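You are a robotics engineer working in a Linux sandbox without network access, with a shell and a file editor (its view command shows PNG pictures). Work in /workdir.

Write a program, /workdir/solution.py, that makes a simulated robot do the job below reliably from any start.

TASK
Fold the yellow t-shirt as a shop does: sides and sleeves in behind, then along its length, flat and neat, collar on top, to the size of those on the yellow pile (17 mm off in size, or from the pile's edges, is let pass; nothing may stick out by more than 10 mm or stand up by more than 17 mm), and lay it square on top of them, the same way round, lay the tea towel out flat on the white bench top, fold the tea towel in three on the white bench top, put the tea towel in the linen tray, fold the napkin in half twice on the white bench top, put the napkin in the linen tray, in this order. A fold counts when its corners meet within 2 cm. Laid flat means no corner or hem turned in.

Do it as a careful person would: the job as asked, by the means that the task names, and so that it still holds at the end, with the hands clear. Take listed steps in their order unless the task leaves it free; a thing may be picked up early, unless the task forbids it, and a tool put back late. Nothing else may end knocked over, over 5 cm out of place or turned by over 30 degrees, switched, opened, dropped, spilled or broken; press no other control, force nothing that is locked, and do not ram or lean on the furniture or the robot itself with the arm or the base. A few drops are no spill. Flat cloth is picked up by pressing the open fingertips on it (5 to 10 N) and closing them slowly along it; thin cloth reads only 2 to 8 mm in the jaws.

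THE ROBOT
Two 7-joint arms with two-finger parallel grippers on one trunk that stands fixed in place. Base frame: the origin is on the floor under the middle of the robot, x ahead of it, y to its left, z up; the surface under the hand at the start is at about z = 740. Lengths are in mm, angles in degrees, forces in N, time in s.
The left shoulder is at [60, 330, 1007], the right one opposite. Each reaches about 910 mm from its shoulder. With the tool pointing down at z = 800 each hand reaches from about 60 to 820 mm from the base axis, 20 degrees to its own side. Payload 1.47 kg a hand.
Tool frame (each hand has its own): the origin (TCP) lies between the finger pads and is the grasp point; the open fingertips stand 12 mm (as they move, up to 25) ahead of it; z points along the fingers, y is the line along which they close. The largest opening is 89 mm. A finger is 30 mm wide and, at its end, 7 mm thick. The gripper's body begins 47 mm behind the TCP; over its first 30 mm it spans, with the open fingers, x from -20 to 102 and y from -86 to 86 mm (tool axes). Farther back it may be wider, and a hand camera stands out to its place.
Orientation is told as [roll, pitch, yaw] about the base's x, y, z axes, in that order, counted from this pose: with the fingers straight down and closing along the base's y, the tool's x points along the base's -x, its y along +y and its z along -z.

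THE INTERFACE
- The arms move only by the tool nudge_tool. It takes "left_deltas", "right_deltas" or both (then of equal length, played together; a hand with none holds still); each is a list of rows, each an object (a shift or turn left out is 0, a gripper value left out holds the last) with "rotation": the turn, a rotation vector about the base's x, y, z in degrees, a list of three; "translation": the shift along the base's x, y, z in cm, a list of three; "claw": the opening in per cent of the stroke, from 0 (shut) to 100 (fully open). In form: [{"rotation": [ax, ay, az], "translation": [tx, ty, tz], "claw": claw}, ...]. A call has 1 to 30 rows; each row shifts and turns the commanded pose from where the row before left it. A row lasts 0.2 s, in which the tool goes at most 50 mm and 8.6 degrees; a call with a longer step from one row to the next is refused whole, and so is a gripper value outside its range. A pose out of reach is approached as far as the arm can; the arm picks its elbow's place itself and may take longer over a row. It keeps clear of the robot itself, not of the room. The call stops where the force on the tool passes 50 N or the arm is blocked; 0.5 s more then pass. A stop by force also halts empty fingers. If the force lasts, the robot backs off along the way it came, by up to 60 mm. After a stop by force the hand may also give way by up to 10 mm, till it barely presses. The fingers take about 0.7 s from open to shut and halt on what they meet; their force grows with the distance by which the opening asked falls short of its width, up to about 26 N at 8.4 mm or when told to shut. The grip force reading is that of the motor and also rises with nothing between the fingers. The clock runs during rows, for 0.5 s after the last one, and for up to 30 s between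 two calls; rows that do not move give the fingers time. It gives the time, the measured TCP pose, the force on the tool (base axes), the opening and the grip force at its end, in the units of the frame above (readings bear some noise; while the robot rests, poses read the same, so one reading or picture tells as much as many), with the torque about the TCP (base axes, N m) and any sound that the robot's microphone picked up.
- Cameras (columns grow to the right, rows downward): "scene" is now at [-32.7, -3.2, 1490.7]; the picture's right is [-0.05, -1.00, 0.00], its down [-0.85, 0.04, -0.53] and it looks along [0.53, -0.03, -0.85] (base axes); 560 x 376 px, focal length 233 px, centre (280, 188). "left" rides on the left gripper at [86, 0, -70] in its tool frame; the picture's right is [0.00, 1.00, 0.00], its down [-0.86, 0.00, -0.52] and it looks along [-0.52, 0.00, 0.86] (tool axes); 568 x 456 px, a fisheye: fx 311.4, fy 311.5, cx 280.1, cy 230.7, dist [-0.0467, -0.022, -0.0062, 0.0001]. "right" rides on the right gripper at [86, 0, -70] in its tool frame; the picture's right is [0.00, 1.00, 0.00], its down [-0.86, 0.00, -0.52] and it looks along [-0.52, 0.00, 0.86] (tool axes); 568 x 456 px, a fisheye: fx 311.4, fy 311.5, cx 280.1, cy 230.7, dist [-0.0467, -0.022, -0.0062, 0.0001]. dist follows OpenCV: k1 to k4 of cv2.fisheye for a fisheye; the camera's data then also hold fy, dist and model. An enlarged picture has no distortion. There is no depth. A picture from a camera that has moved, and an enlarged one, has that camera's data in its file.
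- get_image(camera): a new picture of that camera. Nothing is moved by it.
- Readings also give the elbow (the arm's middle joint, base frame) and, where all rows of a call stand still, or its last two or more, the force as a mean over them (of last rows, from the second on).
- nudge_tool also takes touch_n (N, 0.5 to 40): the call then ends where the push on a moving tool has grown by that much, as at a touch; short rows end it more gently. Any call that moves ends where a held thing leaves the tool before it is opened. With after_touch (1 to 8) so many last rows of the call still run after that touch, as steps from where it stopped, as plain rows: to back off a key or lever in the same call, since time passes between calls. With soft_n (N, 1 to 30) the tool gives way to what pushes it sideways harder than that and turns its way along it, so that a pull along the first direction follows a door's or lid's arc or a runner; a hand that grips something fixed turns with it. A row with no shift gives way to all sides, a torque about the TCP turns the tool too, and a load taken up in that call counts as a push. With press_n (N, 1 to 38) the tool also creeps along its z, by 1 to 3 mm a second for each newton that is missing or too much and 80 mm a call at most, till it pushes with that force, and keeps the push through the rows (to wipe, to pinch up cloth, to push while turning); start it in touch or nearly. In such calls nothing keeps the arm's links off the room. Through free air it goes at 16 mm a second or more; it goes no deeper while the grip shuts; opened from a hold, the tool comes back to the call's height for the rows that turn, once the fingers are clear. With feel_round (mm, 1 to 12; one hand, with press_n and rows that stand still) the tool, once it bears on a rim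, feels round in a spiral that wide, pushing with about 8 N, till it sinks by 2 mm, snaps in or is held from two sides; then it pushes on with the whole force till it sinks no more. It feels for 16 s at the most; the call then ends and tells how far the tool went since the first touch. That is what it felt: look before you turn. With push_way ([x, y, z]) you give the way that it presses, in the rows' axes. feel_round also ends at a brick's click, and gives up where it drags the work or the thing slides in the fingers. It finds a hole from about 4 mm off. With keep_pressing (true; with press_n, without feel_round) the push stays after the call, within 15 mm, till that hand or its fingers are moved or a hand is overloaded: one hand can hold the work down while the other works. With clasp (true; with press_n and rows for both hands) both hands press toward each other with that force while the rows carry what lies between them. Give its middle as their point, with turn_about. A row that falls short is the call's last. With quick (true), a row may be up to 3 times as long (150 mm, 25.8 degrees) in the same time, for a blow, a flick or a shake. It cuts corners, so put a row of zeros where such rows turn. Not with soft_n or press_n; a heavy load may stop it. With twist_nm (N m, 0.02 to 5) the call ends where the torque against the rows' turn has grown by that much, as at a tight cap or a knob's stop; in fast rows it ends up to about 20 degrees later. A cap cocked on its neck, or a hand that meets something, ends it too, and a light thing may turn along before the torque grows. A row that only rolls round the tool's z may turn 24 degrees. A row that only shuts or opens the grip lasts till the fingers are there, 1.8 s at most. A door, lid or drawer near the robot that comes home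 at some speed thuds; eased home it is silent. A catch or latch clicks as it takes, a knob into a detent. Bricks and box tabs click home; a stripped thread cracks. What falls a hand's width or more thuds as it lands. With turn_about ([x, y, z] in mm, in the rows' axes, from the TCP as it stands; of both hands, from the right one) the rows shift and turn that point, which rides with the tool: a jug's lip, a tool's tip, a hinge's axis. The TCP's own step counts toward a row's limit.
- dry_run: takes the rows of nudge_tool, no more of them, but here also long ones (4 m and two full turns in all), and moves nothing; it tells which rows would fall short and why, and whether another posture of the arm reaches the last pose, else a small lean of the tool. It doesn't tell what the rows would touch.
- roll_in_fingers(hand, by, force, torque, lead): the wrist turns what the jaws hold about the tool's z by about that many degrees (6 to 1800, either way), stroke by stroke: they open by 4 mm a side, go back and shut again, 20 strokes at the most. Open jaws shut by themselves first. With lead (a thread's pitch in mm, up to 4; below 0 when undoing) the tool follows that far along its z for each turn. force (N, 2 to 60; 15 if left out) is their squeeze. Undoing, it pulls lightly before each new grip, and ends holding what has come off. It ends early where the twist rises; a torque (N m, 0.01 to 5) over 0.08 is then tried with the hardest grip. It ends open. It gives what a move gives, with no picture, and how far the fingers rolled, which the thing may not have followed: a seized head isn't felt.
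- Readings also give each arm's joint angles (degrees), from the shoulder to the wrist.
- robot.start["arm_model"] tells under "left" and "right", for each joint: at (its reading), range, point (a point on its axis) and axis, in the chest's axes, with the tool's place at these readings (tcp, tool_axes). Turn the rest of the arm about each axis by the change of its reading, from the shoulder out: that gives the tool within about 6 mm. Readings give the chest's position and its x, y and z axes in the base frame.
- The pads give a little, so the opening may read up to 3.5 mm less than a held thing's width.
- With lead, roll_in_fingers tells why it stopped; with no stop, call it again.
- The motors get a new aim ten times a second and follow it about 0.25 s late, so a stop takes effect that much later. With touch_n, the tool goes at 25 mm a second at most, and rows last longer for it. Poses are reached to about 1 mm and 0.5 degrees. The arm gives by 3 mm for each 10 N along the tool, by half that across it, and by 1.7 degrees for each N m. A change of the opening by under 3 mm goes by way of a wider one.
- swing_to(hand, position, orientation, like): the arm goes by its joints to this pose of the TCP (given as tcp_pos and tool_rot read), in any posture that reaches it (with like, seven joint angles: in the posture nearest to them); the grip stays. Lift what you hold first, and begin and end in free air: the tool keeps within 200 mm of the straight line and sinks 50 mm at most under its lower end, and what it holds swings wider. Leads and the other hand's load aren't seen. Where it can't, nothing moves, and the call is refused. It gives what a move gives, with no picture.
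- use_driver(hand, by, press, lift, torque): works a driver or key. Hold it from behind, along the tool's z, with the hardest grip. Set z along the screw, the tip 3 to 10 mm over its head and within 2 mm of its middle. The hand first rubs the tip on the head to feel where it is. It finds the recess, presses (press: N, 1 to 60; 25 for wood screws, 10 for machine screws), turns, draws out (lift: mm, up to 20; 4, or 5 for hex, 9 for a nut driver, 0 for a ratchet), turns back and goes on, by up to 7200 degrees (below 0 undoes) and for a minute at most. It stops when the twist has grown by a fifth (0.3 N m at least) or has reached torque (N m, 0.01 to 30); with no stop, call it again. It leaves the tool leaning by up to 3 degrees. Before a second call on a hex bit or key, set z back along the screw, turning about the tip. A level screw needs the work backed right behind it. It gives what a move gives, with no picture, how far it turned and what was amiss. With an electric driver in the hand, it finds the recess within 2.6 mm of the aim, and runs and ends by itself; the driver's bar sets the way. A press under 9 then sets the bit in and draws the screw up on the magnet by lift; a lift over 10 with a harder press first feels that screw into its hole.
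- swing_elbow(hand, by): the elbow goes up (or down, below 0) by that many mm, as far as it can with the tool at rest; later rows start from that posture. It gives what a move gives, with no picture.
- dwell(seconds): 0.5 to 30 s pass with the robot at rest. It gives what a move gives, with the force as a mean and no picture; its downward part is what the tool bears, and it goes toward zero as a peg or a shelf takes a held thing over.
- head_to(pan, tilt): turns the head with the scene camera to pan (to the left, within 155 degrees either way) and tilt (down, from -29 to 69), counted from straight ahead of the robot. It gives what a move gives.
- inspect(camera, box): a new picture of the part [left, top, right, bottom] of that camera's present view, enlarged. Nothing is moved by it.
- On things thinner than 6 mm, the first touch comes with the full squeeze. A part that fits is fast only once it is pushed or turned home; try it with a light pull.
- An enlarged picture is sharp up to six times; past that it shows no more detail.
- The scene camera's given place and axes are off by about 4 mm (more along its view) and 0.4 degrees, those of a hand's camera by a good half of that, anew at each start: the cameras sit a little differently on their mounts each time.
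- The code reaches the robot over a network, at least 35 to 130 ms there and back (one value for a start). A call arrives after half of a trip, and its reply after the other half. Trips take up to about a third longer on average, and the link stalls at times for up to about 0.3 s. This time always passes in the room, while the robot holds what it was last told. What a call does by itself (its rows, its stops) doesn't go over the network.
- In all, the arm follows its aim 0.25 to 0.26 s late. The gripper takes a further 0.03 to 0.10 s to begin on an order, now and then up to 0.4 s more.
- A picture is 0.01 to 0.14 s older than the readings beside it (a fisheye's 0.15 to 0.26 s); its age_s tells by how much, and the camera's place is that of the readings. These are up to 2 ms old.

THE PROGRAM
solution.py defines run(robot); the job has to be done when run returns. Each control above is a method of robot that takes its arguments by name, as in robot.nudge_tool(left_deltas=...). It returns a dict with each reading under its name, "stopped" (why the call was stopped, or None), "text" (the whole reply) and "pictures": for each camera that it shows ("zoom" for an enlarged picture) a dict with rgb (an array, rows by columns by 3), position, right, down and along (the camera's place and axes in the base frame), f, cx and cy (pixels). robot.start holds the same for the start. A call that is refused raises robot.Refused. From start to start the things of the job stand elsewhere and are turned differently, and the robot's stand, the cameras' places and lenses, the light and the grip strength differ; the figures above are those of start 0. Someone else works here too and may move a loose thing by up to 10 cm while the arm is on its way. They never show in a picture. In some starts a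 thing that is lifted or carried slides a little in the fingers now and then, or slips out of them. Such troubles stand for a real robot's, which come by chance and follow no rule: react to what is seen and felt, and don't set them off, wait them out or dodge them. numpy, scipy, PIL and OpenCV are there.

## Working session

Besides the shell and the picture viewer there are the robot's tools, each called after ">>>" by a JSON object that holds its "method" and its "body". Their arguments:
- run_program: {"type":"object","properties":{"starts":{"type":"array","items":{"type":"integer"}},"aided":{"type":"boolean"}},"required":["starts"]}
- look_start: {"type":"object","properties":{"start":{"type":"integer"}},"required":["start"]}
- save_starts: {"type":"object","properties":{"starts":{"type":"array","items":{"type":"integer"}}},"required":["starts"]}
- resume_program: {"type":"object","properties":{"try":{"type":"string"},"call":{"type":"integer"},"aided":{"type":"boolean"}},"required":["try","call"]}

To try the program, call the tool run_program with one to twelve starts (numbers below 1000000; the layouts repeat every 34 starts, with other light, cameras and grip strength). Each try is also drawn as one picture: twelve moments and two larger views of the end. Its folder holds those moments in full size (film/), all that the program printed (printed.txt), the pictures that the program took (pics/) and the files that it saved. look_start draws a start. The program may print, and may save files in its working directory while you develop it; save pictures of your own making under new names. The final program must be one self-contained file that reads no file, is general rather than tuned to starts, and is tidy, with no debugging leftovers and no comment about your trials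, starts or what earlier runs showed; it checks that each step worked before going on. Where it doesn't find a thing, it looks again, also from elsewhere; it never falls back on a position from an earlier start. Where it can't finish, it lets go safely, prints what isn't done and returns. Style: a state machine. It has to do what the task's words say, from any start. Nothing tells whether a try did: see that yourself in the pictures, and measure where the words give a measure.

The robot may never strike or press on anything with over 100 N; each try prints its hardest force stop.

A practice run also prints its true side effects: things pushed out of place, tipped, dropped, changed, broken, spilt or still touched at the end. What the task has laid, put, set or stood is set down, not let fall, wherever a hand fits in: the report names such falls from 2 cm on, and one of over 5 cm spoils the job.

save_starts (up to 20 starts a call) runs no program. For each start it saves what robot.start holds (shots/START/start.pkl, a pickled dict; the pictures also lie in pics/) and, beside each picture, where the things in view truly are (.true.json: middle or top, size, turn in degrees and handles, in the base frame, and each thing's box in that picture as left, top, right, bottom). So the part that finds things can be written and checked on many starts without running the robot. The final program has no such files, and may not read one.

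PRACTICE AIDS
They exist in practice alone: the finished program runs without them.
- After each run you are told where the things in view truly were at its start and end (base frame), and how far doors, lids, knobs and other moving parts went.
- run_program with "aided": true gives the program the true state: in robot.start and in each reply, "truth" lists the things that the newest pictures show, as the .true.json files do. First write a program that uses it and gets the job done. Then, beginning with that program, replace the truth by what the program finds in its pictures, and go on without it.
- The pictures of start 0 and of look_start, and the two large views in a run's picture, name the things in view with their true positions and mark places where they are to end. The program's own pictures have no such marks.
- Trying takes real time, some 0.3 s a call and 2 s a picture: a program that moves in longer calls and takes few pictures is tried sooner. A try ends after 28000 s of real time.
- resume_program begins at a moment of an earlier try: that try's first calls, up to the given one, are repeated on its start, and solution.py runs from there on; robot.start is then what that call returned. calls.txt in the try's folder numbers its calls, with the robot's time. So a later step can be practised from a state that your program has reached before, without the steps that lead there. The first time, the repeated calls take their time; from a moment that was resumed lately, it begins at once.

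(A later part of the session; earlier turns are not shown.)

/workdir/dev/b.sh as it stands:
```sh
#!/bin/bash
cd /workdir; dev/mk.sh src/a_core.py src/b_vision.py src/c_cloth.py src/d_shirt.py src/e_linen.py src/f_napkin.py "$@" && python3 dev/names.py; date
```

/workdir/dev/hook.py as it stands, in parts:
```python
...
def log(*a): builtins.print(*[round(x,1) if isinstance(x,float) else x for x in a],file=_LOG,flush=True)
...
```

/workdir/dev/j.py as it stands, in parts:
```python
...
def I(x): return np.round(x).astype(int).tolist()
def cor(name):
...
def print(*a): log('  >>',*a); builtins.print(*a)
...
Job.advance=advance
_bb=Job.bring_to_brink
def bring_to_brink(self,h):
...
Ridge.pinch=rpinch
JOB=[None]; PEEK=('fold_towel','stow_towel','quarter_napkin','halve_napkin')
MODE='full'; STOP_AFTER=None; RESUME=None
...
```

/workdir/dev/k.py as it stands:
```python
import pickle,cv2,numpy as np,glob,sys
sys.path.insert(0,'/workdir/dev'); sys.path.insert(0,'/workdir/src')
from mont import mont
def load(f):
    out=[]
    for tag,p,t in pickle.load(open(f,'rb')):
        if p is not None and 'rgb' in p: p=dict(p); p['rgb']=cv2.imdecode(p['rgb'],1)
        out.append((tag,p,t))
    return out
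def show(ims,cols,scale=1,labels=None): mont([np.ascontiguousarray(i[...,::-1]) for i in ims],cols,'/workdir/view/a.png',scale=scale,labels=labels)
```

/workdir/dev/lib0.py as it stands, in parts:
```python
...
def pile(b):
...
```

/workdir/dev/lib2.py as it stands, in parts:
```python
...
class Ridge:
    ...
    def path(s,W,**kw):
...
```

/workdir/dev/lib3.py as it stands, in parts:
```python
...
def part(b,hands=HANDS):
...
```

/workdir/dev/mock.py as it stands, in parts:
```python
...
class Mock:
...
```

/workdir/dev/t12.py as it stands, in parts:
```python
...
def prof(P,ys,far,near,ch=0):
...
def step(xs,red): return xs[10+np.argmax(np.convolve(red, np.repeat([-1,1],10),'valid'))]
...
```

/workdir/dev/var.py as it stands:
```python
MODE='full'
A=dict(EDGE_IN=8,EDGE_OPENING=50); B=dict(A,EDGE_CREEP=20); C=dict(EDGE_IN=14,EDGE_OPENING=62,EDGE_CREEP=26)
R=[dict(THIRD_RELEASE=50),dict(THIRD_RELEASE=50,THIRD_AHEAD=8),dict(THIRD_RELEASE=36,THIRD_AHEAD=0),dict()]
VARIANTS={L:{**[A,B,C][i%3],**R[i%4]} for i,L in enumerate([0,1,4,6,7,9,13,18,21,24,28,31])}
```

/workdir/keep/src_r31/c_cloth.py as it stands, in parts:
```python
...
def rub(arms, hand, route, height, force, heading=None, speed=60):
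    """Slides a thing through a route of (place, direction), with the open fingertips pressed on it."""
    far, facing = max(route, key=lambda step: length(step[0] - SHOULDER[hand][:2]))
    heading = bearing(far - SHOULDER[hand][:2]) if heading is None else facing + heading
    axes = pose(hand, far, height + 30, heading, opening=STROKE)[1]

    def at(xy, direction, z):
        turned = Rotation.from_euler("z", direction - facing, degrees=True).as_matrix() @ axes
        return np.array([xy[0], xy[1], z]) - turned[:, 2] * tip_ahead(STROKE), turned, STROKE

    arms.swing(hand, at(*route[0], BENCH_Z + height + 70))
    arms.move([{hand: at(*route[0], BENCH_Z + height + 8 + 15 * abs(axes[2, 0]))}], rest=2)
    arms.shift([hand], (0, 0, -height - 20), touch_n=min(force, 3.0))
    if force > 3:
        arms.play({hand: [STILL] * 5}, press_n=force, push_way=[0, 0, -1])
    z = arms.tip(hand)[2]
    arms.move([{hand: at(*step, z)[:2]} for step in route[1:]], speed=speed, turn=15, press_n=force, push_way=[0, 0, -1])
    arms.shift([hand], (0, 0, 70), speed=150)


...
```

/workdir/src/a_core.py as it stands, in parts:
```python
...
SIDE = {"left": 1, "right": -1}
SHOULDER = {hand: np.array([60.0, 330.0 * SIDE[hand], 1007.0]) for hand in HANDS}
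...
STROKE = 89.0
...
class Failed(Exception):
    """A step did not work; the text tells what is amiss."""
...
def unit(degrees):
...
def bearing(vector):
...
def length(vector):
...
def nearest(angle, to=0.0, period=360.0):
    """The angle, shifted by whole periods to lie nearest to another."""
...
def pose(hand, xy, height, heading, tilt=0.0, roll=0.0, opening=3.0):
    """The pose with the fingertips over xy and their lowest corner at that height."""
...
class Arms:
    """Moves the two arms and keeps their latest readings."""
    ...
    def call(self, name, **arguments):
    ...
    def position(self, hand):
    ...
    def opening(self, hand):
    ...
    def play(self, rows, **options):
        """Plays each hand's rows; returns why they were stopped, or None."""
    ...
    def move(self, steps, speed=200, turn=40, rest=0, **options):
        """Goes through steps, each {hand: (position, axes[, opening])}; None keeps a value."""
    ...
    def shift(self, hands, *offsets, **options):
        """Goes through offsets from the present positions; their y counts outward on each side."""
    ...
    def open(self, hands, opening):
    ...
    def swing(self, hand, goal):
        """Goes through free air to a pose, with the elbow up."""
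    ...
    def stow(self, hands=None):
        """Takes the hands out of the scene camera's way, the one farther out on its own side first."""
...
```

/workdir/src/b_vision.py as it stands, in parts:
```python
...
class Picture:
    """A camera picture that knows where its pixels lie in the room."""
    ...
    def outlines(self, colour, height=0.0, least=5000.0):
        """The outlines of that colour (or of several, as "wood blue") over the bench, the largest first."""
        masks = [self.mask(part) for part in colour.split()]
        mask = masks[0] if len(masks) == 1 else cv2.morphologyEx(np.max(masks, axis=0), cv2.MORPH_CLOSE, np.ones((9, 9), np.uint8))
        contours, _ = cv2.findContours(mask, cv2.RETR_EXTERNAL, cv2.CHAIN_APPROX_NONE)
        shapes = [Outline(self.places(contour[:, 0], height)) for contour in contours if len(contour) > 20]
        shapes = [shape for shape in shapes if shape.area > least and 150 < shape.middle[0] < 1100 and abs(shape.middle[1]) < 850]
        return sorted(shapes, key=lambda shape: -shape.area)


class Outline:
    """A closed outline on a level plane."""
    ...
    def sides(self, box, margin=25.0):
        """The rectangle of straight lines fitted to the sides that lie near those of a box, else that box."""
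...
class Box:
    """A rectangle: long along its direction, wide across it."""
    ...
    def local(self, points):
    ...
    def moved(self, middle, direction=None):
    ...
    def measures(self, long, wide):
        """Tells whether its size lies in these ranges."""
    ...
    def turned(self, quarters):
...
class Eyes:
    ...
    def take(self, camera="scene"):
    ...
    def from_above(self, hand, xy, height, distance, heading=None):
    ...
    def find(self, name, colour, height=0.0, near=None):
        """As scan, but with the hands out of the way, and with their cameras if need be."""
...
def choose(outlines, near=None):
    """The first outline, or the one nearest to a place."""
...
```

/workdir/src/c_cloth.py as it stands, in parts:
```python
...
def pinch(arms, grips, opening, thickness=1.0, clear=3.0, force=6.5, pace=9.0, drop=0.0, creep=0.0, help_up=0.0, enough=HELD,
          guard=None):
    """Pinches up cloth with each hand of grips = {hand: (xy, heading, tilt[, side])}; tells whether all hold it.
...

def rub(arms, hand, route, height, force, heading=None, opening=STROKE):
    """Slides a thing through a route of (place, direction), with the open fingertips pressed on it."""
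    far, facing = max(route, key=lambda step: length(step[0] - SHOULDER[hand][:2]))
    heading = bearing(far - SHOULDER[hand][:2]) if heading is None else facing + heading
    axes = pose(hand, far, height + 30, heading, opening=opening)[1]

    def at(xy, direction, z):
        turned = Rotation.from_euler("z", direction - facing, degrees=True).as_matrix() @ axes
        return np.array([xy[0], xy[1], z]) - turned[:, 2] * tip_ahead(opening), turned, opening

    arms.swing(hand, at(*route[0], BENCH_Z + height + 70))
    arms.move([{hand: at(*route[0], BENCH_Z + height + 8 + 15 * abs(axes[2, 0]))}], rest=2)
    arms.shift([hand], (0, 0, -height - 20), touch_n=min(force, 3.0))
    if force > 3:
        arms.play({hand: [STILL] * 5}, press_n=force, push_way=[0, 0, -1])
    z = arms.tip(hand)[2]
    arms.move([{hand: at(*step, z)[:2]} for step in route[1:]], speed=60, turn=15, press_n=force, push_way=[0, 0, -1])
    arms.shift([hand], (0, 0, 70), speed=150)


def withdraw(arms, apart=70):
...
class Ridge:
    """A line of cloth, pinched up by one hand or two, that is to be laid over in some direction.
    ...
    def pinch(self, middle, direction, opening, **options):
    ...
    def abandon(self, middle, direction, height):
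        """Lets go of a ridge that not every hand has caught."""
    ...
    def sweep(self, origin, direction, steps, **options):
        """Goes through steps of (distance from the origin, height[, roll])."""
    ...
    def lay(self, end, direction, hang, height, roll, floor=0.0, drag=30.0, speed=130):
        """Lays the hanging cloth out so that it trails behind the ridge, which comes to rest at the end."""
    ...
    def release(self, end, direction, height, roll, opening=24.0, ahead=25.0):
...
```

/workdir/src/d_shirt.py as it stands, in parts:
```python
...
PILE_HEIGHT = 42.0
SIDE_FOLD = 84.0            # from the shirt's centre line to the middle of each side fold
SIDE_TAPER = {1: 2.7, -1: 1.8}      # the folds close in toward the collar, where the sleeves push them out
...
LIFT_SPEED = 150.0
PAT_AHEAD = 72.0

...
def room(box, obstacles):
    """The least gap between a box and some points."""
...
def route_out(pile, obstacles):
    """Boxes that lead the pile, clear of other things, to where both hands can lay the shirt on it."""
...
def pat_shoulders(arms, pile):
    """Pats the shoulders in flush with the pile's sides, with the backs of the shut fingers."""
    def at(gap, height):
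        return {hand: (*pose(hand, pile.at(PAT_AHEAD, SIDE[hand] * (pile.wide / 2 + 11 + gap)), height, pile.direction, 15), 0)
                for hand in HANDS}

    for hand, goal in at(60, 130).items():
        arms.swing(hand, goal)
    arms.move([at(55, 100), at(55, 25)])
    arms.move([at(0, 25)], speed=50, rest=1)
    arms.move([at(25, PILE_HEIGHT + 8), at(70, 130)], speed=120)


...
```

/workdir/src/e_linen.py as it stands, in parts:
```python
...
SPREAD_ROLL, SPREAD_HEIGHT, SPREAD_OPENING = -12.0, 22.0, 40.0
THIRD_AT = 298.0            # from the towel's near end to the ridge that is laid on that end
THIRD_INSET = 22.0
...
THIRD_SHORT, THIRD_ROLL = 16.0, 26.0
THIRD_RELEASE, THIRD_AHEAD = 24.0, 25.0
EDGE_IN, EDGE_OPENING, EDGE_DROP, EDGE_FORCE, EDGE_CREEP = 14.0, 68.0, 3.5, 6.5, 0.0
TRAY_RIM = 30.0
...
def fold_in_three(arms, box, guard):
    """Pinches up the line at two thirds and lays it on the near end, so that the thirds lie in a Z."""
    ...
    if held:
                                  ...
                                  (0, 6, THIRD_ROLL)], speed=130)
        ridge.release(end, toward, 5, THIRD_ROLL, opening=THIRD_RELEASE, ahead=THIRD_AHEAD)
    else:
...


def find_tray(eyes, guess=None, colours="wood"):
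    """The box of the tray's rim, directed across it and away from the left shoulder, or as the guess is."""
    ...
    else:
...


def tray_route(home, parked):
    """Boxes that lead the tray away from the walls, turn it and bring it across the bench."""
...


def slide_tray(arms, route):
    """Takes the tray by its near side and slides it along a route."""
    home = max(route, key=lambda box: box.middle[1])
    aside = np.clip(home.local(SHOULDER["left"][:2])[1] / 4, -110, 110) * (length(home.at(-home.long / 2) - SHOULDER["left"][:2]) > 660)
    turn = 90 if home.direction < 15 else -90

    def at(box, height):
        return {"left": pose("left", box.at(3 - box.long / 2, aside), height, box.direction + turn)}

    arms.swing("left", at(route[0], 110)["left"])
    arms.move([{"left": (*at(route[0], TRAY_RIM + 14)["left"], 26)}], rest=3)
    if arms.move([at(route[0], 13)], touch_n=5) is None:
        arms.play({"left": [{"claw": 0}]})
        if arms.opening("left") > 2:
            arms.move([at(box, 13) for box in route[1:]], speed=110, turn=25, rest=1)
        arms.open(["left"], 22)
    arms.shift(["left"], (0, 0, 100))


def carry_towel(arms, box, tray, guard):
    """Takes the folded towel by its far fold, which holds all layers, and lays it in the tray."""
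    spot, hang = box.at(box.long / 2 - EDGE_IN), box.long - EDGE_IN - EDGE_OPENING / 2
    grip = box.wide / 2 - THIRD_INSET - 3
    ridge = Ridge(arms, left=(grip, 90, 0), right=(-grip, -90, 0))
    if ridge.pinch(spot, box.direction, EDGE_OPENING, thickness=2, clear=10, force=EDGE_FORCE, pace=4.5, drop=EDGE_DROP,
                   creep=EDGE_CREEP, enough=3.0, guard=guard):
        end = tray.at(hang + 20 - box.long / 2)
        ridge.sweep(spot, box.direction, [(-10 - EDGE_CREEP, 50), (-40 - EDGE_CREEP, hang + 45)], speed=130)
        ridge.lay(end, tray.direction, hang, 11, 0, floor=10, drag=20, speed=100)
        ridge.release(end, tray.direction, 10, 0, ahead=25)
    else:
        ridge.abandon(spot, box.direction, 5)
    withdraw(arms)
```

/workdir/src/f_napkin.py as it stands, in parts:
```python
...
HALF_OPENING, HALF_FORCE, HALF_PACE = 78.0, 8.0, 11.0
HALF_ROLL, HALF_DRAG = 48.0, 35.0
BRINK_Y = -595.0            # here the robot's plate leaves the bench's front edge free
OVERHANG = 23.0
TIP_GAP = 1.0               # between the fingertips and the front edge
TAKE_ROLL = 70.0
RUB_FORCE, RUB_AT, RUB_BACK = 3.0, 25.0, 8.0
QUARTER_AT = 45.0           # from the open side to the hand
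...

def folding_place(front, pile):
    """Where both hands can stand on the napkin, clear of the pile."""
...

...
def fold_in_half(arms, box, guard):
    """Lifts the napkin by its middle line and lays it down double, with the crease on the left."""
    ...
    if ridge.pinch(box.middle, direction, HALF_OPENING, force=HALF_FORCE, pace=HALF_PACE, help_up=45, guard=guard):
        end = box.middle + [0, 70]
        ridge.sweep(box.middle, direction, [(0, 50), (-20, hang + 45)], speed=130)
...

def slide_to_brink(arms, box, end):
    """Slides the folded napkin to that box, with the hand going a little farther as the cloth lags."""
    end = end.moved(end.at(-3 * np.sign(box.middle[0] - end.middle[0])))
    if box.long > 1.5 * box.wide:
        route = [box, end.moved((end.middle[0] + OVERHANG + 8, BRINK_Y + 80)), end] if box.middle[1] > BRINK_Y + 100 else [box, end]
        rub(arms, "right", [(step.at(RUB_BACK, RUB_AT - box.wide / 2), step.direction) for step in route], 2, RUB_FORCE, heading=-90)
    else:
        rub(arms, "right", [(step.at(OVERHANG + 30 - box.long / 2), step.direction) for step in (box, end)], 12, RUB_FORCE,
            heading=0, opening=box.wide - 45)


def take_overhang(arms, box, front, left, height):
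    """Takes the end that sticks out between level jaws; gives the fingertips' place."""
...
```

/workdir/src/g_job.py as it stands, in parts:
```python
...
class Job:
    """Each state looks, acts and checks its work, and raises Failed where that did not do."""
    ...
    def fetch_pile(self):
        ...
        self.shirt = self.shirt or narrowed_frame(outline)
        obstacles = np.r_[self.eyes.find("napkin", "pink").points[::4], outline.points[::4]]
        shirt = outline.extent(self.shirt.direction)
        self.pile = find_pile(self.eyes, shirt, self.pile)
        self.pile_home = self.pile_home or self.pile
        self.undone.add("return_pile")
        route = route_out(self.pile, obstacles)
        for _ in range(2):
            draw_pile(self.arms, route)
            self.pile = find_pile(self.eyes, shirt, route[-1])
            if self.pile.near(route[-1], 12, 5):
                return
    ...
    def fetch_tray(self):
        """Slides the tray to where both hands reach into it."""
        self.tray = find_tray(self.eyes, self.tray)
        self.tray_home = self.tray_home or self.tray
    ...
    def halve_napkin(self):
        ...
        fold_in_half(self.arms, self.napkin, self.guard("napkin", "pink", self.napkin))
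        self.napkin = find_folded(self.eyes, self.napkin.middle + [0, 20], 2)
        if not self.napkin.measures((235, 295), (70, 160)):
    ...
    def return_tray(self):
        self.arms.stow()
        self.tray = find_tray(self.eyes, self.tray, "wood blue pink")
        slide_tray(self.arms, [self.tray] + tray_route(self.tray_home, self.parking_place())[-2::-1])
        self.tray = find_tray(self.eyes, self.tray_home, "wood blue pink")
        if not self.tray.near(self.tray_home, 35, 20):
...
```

View /workdir/runs/040_start13/film.png

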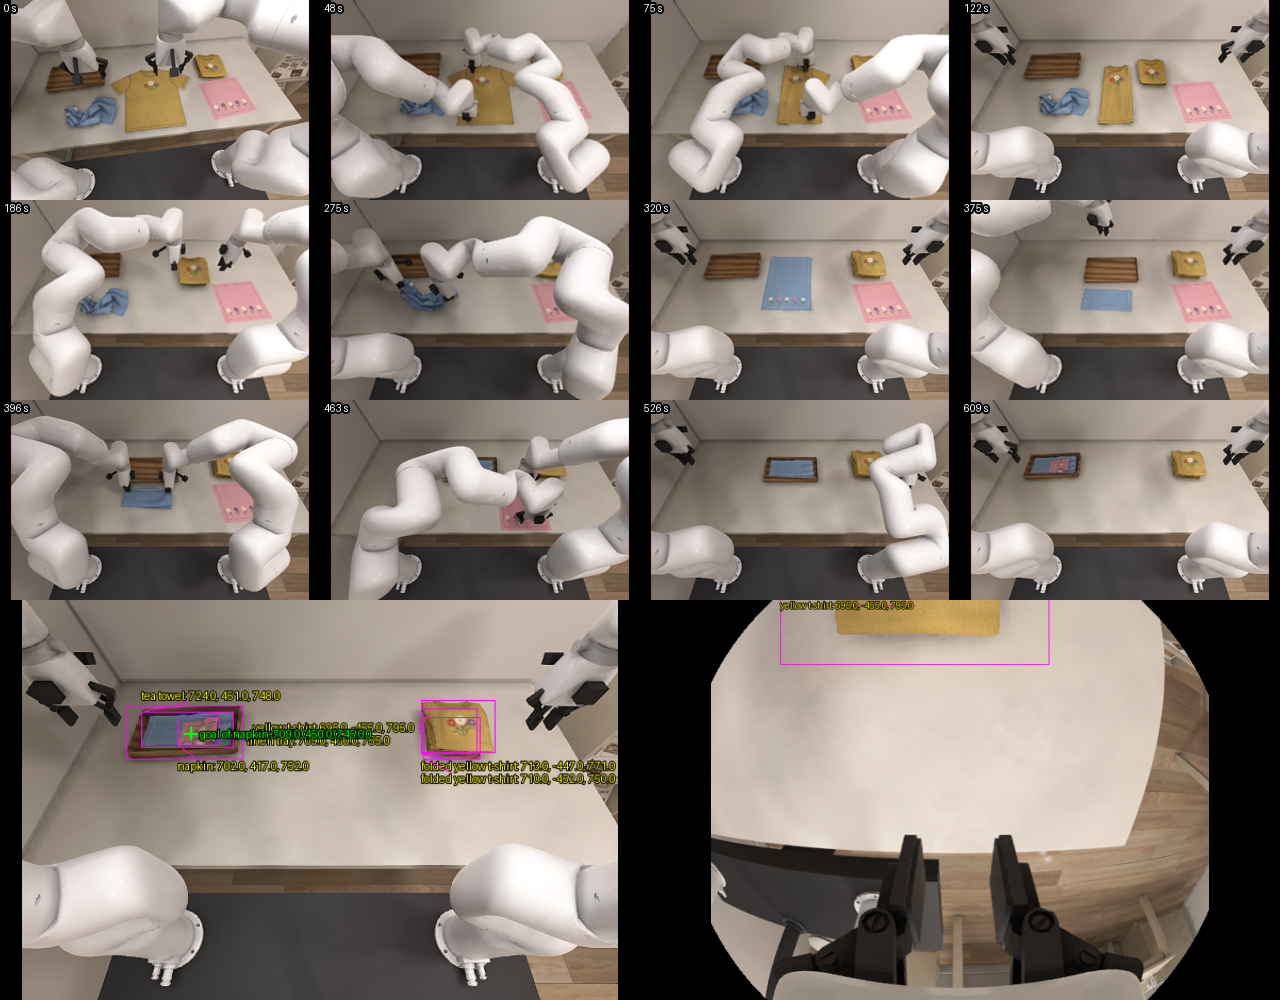

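```bash
cd /workdir; python3 - <<'EOF'
import pickle
exec(''.join(open(f'/workdir/src/{n}.py').read() for n in('a_core','b_vision','c_cloth','d_shirt')))
T=pickle.load(open('dev/truth34.pkl','rb')); print(type(T), str(T[0])[:600])
EOF
cat dev/lay.py | head -20
```

```text
<class 'dict'> {'white bench top': {'name': 'white bench top', 'top': [565.0, 120.0, 740.0], 'size': [1620.0, 740.0], 'yaw': 90.0}, 'tray': {'name': 'tray', 'top': [602.0, 702.0, 745.0], 'size': [338.0, 198.0], 'yaw': -95.0}, 'napkin': {'name': 'napkin', 'centre': [387.0, -344.0, 740.0], 'corners': [[219.0, -254.0, 740.0], [298.0, -513.0, 740.0], [555.0, -432.0, 740.0], [478.0, -177.0, 740.0]], 'top_z': 747.0, 'own_corners': [[219.0, -254.0, 740.0], [298.0, -513.0, 740.0], [555.0, -432.0, 740.0], [478.0, -177.0, 740.0]], 'lies_open': 1.0, 'box': [-33, -72, 185, 191]}, 'yellow t-shirt': {'name': 'yellow t-shi
import json,glob,numpy as np
def things(s):
    R={}
    for f in glob.glob(f'/workdir/shots/{s}/pics/*.true.json'):
        T=json.load(open(f)); T=T if isinstance(T,list) else T.get('things',T)
        for t in T: R[(t['name'],str(t.get('centre',t.get('top'))))]=t
    return list(R.values())
if __name__=='__main__':
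  for s in range(34):
    T=things(s)
    n=[t for t in T if t['name']=='napkin']; p=[t for t in T if t['name'].startswith('folded')]
    bn=[t for t in T if 'bench' in t['name']][0]
    o=f"{s} bench {bn['top'][:2]}"
    if n:
        c=np.array(n[0]['own_corners'])[:,:2]; m=c.mean(0); e=c[3]-c[0]; o+=f" nap {m.round()} {np.degrees(np.arctan2(e[1],e[0])):.0f} dS {np.linalg.norm(c-[60,-330],axis=1).min():.0f}"
    if p:
        t=max(p,key=lambda t:t['centre'][2]); o+=f" pile {t['centre'][:2]} {t['yaw']+90:.0f}"
    tr=[t for t in T if 'tray' in t['name']]
    if tr: o+=f" tray {tr[0].get('centre',tr[0].get('top'))[:2]} {tr[0].get('yaw')}"
    print(o.replace('.0',''))
```

```bash
cd /workdir; python3 dev/w.py r40 4 0.8 'fetch_pile:r,return_pile:r' 0; python3 - <<'EOF'
import sys; sys.path.insert(0,'/workdir/dev')
from k import *
ims=[];labs=[]
def add(s,tag,i,crop=None):
    m=[p for t,p,_ in load(f'keep/r40/{s}.pkl') if t==tag]; im=m[i]['rgb']
    if crop: im=im[crop[1]:crop[3],crop[0]:crop[2]]
    ims.append(cv2.resize(im,(440,360),interpolation=cv2.INTER_CUBIC)); labs.append(f'{s} {tag} {i}')
add(0,'fetch_pile:r',0); add(0,'fetch_pile:r',-1); add(0,'return_pile:r',-1)
add(6,'stow_towel_laid:s',0,(220,30,340,130))
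for s in (4,7,28,18): add(s,'quarter_napkin:r',0,(110,30,460,320))
show(ims,4,0.9,labs)
EOF
```

```text
(no output)
```

View /workdir/view/a.png

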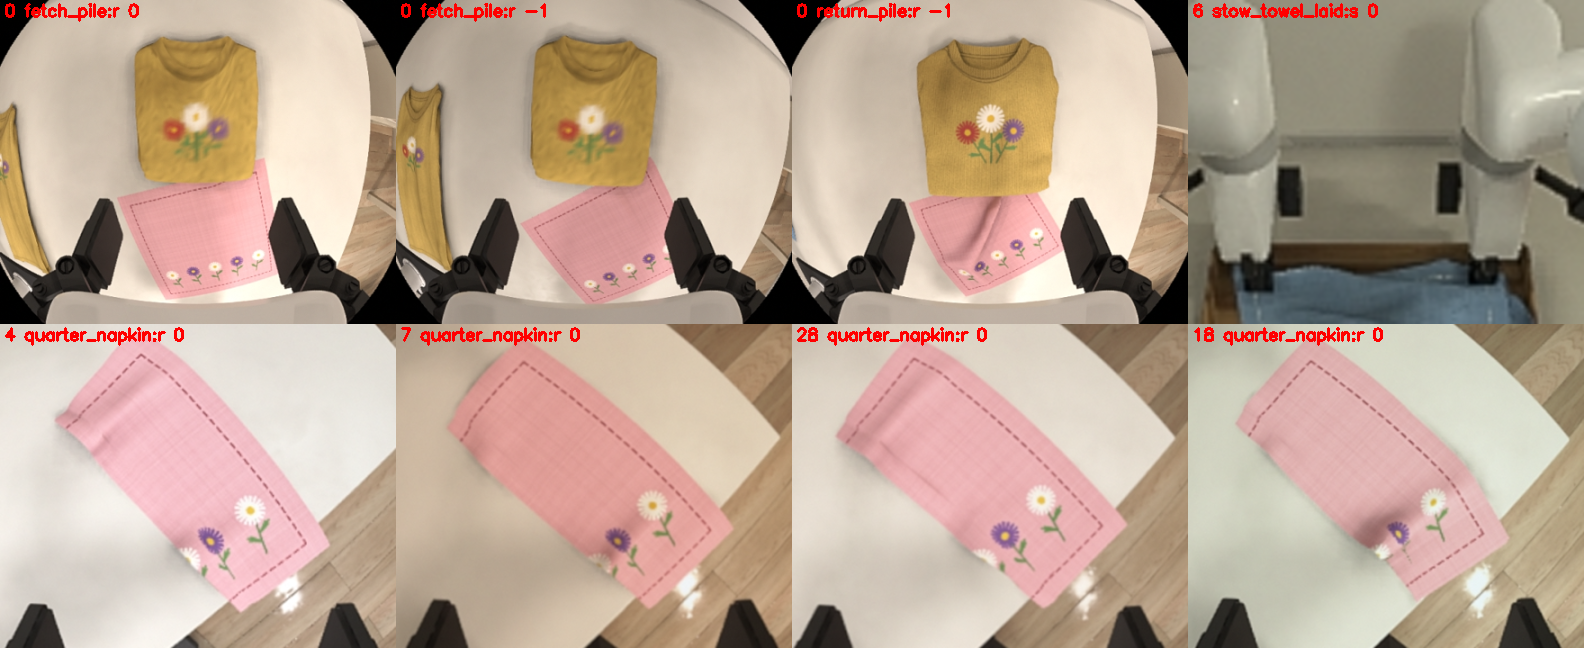

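```bash
cd /workdir; python3 - <<'EOF'
import pickle,sys; sys.path.insert(0,'dev')
from lay import things
exec(''.join(open(f'/workdir/src/{n}.py').read() for n in('a_core','b_vision','c_cloth','d_shirt')))
T=pickle.load(open('dev/truth34.pkl','rb')); print(list(T[0]), list(T[1]))
out=[]
for s in range(34):
    t=T[s]; c=np.array(t['napkin']['own_corners'])[:,:2]
    rim=np.concatenate([np.linspace(c[i],c[(i+1)%4],60) for i in range(4)])
    P=[v for k,v in t.items() if k.startswith('folded')]
    if not P: out.append(f"{s}:?"); continue
    out.append(f"{s}:{min(room(Box(p['centre'][:2],p['yaw']+90,229,189),rim) for p in P):.0f}")
print(' '.join(out))
EOF
```

```text
['white bench top', 'tray', 'napkin', 'yellow t-shirt', 'folded yellow t-shirt', 'linen tray', 'tea towel'] ['white bench top', 'tray', 'napkin', 'yellow t-shirt', 'linen tray', 'tea towel']
0:-22 1:? 2:93 3:22 4:135 5:150 6:? 7:? 8:14 9:? 10:? 11:? 12:65 13:? 14:? 15:? 16:? 17:? 18:? 19:119 20:? 21:? 22:? 23:? 24:? 25:? 26:? 27:? 28:? 29:18 30:? 31:? 32:? 33:?
```

```bash
cd /workdir; cp -r src keep/src_r40; python3 - <<'EOF'
def sub(f,a,b):
    s=open(f).read(); assert s.count(a)==1,(f,a,s.count(a)); open(f,'w').write(s.replace(a,b))
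# towel
E='src/e_linen.py'
sub(E,'THIRD_AT = 298.0','THIRD_AT = 292.0')
sub(E,'THIRD_RELEASE, THIRD_AHEAD = 24.0, 25.0\n','')
sub(E,', opening=THIRD_RELEASE, ahead=THIRD_AHEAD','')
sub(E,'EDGE_IN, EDGE_OPENING, EDGE_DROP, EDGE_FORCE, EDGE_CREEP = 14.0, 68.0, 3.5, 6.5, 0.0','EDGE_IN, EDGE_OPENING, EDGE_DROP, EDGE_CREEP = 8.0, 50.0, 3.5, 20.0\nWAD = 11.5                  # jaws that read more than this hold a wad and leave the other layers loose')
s=open(E).read()
s=s[:s.index('def carry_towel')]+'''def carry_towel(arms, box, tray, guard):
    """Takes the folded towel by its far fold, which holds all layers, and lays it in the tray."""
    spot, hang = box.at(box.long / 2 - EDGE_IN), box.long - EDGE_IN - EDGE_OPENING / 2
    grip = box.wide / 2 - THIRD_INSET - 3
    ridge = Ridge(arms, left=(grip, 90, 0), right=(-grip, -90, 0))
    manner = dict(thickness=2, clear=10, pace=4.5, drop=EDGE_DROP, enough=3.0)
    held = ridge.pinch(spot, box.direction, EDGE_OPENING, creep=EDGE_CREEP, guard=guard, **manner)
    wadded = {hand: own for hand, own in ridge.hands.items() if arms.opening(hand) > WAD}
    if held and wadded:
        arms.open(wadded, 32)
        arms.shift(wadded, (0, 0, 45))
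        held = Ridge(arms, **wadded).pinch(spot - unit(box.direction) * EDGE_CREEP, box.direction, EDGE_OPENING + 6, **manner)
    if held:
        end = tray.at(hang + 20 - box.long / 2)
        ridge.sweep(spot, box.direction, [(-10 - EDGE_CREEP, 50), (-40 - EDGE_CREEP, hang + 45)], speed=130)
        ridge.lay(end, tray.direction, hang, 11, 0, floor=10, drag=20, speed=100)
        ridge.release(end, tray.direction, 10, 0)
    else:
        ridge.abandon(spot, box.direction, 5)
    withdraw(arms)


'''
a=s.index('def find_tray'); b=s.index('def tray_route')
s=s[:a]+'''def find_tray(eyes, guess=None):
    """The box of the tray's rim, directed across it and away from the left shoulder, or as the guess is."""
    if guess is None:
        eyes.arms.stow()
        places = [outline.middle for outline in eyes.take().outlines("wood", TRAY_RIM) if outline.middle[1] > 200][:2]
    else:
        places = [guess.middle]
    for xy in places + [np.array([700.0, 540.0]), np.array([700.0, 200.0])]:
        for _ in range(3):
            picture = eyes.from_above("left", xy, TRAY_RIM, 400)
            parts = [part for part in picture.outlines("wood", TRAY_RIM - 1, 600) if length(part.middle - xy) < 210]
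            if not parts:
                break
            box = Outline(cv2.convexHull(np.concatenate([part.points for part in parts]))[:, 0]).box()
            box = box if box.long < box.wide else box.turned(1)
            if length(box.middle - xy) < 40 and box.measures((170, 250), (300, 400)):
                near = bearing(box.middle - SHOULDER["left"][:2]) if guess is None else guess.direction
                return box.moved(box.middle, nearest(box.direction, near, 180))
            xy = box.middle
    raise Failed("the linen tray is not in sight")


'''+s[b:]
a=s.index('def slide_tray'); b=s.index('def carry_towel')
s=s[:a]+'''def slide_tray(arms, route):
    """Takes the tray by its near side, at a place where no cloth lies on the rim, and slides it along a route."""
    home = max(route, key=lambda box: box.middle[1])
    best = np.clip(home.local(SHOULDER["left"][:2])[1] / 4, -110, 110) * (length(home.at(-home.long / 2) - SHOULDER["left"][:2]) > 660)
    turn = 90 if home.direction < 15 else -90

    def at(box, height):
        return {"left": pose("left", box.at(3 - box.long / 2, aside), height, box.direction + turn)}

    for aside in (best, 125, -125):
        arms.swing("left", at(route[0], 110)["left"])
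        arms.move([{"left": (*at(route[0], TRAY_RIM + 14)["left"], 26)}], rest=3)
        held = False
        if arms.move([at(route[0], 13)], touch_n=5) is None:
            arms.play({"left": [{"claw": 0}]})
            held = arms.opening("left") > 2
            if held:
                arms.move([at(box, 13) for box in route[1:]], speed=110, turn=25, rest=1)
            arms.open(["left"], 22)
        arms.shift(["left"], (0, 0, 100))
        if held:
            return


'''+s[b:]
open(E,'w').write(s)
G='src/g_job.py'
sub(G,'self.tray, "wood blue pink")','self.tray)')
sub(G,'self.tray_home, "wood blue pink")','self.tray_home)')
sub('src/b_vision.py','''        """The outlines of that colour (or of several, as "wood blue") over the bench, the largest first."""
        masks = [self.mask(part) for part in colour.split()]
        mask = masks[0] if len(masks) == 1 else cv2.morphologyEx(np.max(masks, axis=0), cv2.MORPH_CLOSE, np.ones((9, 9), np.uint8))
        contours, _ = cv2.findContours(mask,''','''        """The outlines of that colour over the bench, the largest first."""
        contours, _ = cv2.findContours(self.mask(colour),''')
# napkin
N='src/f_napkin.py'
sub('src/c_cloth.py','heading=None, opening=STROKE):','heading=None, opening=STROKE, speed=60):')
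sub('src/c_cloth.py','speed=60, turn=15, press_n=force','speed=speed, turn=15, press_n=force')
sub(N,'HALF_ROLL, HALF_DRAG = 48.0, 35.0','HALF_ROLL, HALF_DRAG, HALF_END = 48.0, 35.0, -20.0')
sub(N,'end = box.middle + [0, 70]','end = box.middle + [0, HALF_END]')
sub(N,'OVERHANG = 23.0','OVERHANG = 24.0')
sub(N,'RUB_FORCE, RUB_AT, RUB_BACK = 3.0, 25.0, 8.0','RUB_FORCE, RUB_AT, RUB_BACK, RUB_SPEED = 3.0, 25.0, 8.0, 60.0')
s=open(N).read()
a=s.index('def slide_to_brink'); b=s.index('def take_overhang')
s=s[:a]+'''def slide_to_brink(arms, box, end):
    """Slides the folded napkin along the front edge and then over it, each time with the hand on the leading side."""
    if abs(box.middle[1] - end.middle[1]) > 35:
        level = end.moved((box.middle[0], end.middle[1]))
        rub(arms, "right", [(step.at(RUB_BACK, RUB_AT - box.wide / 2), step.direction) for step in (box, level)], 2, RUB_FORCE,
            heading=-90, speed=RUB_SPEED)
        box = level
    rub(arms, "right", [(step.at(OVERHANG + 30 - box.long / 2), step.direction) for step in (box, end)], 12, RUB_FORCE,
        heading=0, opening=min(box.wide - 45, STROKE))


'''+s[b:]
s=s.replace('def folding_place','''def free_napkin(arms, outline, pile):
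    """Pulls the napkin out from under the pile."""
    box = outline.sides(outline.box())
    away = bearing(box.middle - pile.middle)
    rub(arms, "right", [(box.middle + unit(away) * way, away + 180) for way in (90, 135)], 0, RUB_FORCE + 1, heading=0)


def folding_place''')
open(N,'w').write(s)
sub(G,'self.napkin.middle + [0, 20], 2)','self.napkin.middle + [0, HALF_END - 50], 2)')
sub(G,'''        obstacles = np.r_[self.eyes.find("napkin", "pink").points[::4], outline.points[::4]]
''','''        napkin = self.eyes.find("napkin", "pink")
''')
sub(G,'''        self.undone.add("return_pile")
        route = route_out(self.pile, obstacles)
''','''        self.undone.add("return_pile")
        if room(self.pile, napkin.sides(napkin.box()).rim()) < 3:
            free_napkin(self.arms, napkin, self.pile)
            napkin = self.eyes.find("napkin", "pink")
        route = route_out(self.pile, np.r_[napkin.points[::4], outline.points[::4]])
''')
# shirt
D='src/d_shirt.py'
sub(D,'PAT_AHEAD = 72.0','PAT_AHEAD, PAT_DEEP, PAT_BACK = 72.0, 12.0, 40.0')
sub(D,'''    def at(gap, height):
        return {hand: (*pose(hand, pile.at(PAT_AHEAD, SIDE[hand]''','''    def at(gap, height, ahead=PAT_AHEAD):
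        return {hand: (*pose(hand, pile.at(ahead, SIDE[hand]''')
sub(D,'''    arms.move([at(25, PILE_HEIGHT + 8), at(70, 130)], speed=120)
''','''    for ahead in (PAT_AHEAD, PAT_BACK):
        arms.move([at(25, PILE_HEIGHT + 2, ahead)], speed=100)
        arms.move([at(-PAT_DEEP, PILE_HEIGHT + 2, ahead)], speed=50, rest=2)
        arms.move([at(25, PILE_HEIGHT + 2, ahead)], speed=80)
    arms.move([at(70, 130)], speed=150)
''')
s=open('dev/j.py').read()
s=s.replace("PEEK=('fold_towel','stow_towel','quarter_napkin','halve_napkin')","PEEK=('stow_towel',)")
s=s.replace("_bb=Job.bring_to_brink","""_rub=rub
def rub(arms,*a,**k):
    _rub(arms,*a,**k)
    if 'speed' in k:
        arms.stow(); arms.call('get_image',camera='scene'); c=cor('napkin')[0]; j=JOB[0]; log('    slid',I(c-[j.napkin.middle[0],BRINK_Y]))
_bb=Job.bring_to_brink""")
open('dev/j.py','w').write(s)
open('dev/var.py','w').write('''MODE='full'
S=[dict(),dict(SIDE_FOLD=80,SIDE_TAPER={1:3.9,-1:3.0}),dict(SIDE_FOLD=80.5)]
P=[dict(PAT_DEEP=8,WAD=7.5),dict(PAT_DEEP=14),dict(PAT_DEEP=20,WAD=7.5),dict(PAT_DEEP=14)]
N=[dict(RUB_SPEED=v) for v in (60,60,28,130,130,28,60,28,130,60,130,28)]
VARIANTS={L:{**S[i%3],**P[i%4],**N[i]} for i,L in enumerate([0,2,3,5,8,10,12,15,19,22,29,33])}
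''')
open('dev/prof.py','w').write('''import sys; sys.path.insert(0,'/workdir/dev')
from k import *
import os
exec(''.join(open(f'/workdir/src/{n}.py').read() for n in('a_core','b_vision')))
for f in sorted(glob.glob(f'/workdir/keep/{sys.argv[1]}/*.pkl'),key=lambda f:int(os.path.basename(f)[:-4])):
    K=load(f); out=[]
    for want in ('fold_shirt:r','pat_shirt:r'):
        m=[k for k in K if k[0]==want]
        if not m: continue
        tag,p,t=m[-1]
        b=sorted([x for x in t if x['name']=='folded yellow t-shirt'],key=lambda x:-x['centre'][2])
        if not b: continue
        P=Box(b[0]['centre'][:2],nearest(b[0]['yaw']+90,0,180),229,189)
        o=choose(Picture(p).outlines('yellow',54),P.middle); L=P.local(o.points)
        out.append(' '.join(f"{L[abs(L[:,0]-x)<15,1].max():.0f}/{-L[abs(L[:,0]-x)<15,1].min():.0f}" for x in (-90,-30,0,30,60,85))+f" W{np.ptp(L[:,1]):.0f} top{[x for x in t if x['name']=='yellow t-shirt'][0]['top_z']-782:.0f}")
    print(os.path.basename(f)[:-4],' | '.join(out))
''')
EOF
dev/b.sh src/g_job.py dev/hook.py dev/j.py dev/var.py; python3 - <<'EOF'
import sys; sys.path.insert(0,'/workdir/dev')
from k import *
from mock import Mock
exec(''.join(open(f'/workdir/src/{n}.py').read() for n in('a_core','b_vision','c_cloth','d_shirt','e_linen','f_napkin')))
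Box.__repr__=lambda b:f"({b.middle[0]:.0f},{b.middle[1]:.0f}) {b.direction:.0f} {b.long:.0f}x{b.wide:.0f}"
for s in [0,1,4,6,7,9,13,18,21,24,28,31]:
    K=load(f'keep/r40/{s}.pkl'); out=[]
    for tag,p,t in K:
        tr=[x for x in t or [] if x['name']=='tray']
        if tag in('spread_towel:l','fetch_tray:l','return_tray:l') and tr:
            xy=np.array(tr[0]['top'][:2]); pic=Picture(p)
            if length(pic.places([284,300])-xy)>200: continue
            parts=[q for q in pic.outlines('wood',29,600) if length(q.middle-xy)<210]
            if not parts: out.append('none'); continue
            b=Outline(cv2.convexHull(np.concatenate([q.points for q in parts]))[:,0]).box(); b=b if b.long<b.wide else b.turned(1)
            out.append(f"{tag[0]}{length(b.middle-xy):.0f}:{b.long:.0f}x{b.wide:.0f}")
    n=[(Picture(p),t) for tag,p,t in K if tag=='fetch_pile:sz'][-1]; o=choose(n[0].outlines('pink'))
    S=pickle.load(open(f'runs/040_start{s}/snap.pkl','rb')); ph=Box(*[x for x in S if x[0]=='fold_shirt'][0][2]['pile_home'][1:])
    print(s,' '.join(out),'| room',o and round(room(ph,o.sides(o.box()).rim())))
m=Mock(globals()); a=Arms(m)
for front in (187,287):
    p=Box((front+147,-270),0,270,270); fold_in_half(a,p,None); b=Box(p.middle-[0,77],0,270,112); slide_to_brink(a,b,b.moved((front-24+135,BRINK_Y)))
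pat_shoulders(a,Box((660,-200),0,222,180)); carry_towel(a,Box((440,60),0,146,296),Box((670,60),0,210,350),None)
free_napkin(a,Outline(Box((387,-344),17,270,270).rim(2)),Box((632,-317),0,222,180)); print('ok',a.position('right'))
EOF
```

```text
built
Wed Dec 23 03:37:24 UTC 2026
0  | room -19
1  | room 155
4  | room 143
6  | room 137
7  | room 6
9  | room 116
13  | room -8
18  | room 74
21  | room 107
24  | room 86
28  | room 106
31  | room 125
   ! rub near right [ 286. -355.  740.]
ok [ 252.81239597 -358.78801065  810.        ]
```

```bash
cd /workdir; python3 - <<'EOF'
import sys; sys.path.insert(0,'/workdir/dev')
from k import *
exec(''.join(open(f'/workdir/src/{n}.py').read() for n in('a_core','b_vision')))
for r,ss in (('r40',[0,1,4,6,7,9,13,18,21,24,28,31]),):
  for s in ss:
    K=load(f'keep/{r}/{s}.pkl'); out=[]
    for tag,p,t in K:
        tr=[x for x in t or [] if 'tray' in x['name']]
        if tag in('spread_towel:l','fetch_tray:l','return_tray:l') and tr:
            xy=np.array(tr[0].get('top',tr[0].get('centre'))[:2]); pic=Picture(p)
            parts=[q for q in pic.outlines('wood',29,600) if length(q.middle-xy)<210]
            if not parts: out.append('none'); continue
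            b=Outline(cv2.convexHull(np.concatenate([q.points for q in parts]))[:,0]).box(); b=b if b.long<b.wide else b.turned(1)
            out.append(f"{tag[0]}{length(b.middle-xy):.0f}:{b.long:.0f}x{b.wide:.0f}")
    print(s,' '.join(out))
EOF
```

```text
0 s1:210x350 f1:210x350 f0:210x349 r3:210x349 r1:210x350
1 s4:210x350 f3:209x347 f3:209x348 r4:209x348 r3:209x348
4 s1:210x350 f1:210x350 f1:209x349 r1:209x349 r3:208x348 r2:209x348 r11:211x368 r2:209x350 r3:209x349 r1:209x349 r2:209x349 r1:209x349 r1:209x349 r6:212x373 r1:209x350 r3:209x349 r1:209x349 r1:209x349 r2:209x349 r2:209x349 r5:212x372 r1:209x350 r4:208x348 r1:209x349
6 s1:207x347 f1:208x346 f1:208x347 r3:209x348 r12:206x356 r13:205x365 r2:208x347 r1:208x348 r1:209x349 r12:206x355 r14:205x366 r3:208x346 r1:209x348 r1:208x347 r3:210x348 r1:210x350 r1:208x347 r13:205x364 r3:208x348 r3:208x347 r1:208x347
7 s1:209x348 f1:209x348 f0:208x347 r3:209x347 r1:209x347
9 s4:209x348 f4:209x348 f5:208x349 r5:209x348 r5:209x348
13 s1:211x351 f1:212x351 f2:210x350 r1:210x350 r1:211x351
18 s1:212x348 f1:213x348 f2:208x348 r4:209x349 r1:212x347
21 s1:210x349 f1:210x348 f2:210x349 r2:210x349 r1:210x348
24 s2:211x351 f3:211x351 f3:211x351 r5:210x351 r3:210x350
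28 s2:210x349 f3:210x349 f1:211x352 r2:210x352 r2:211x350
31 s4:210x349 f4:210x349 f3:210x349 r4:211x350 r4:210x349
```

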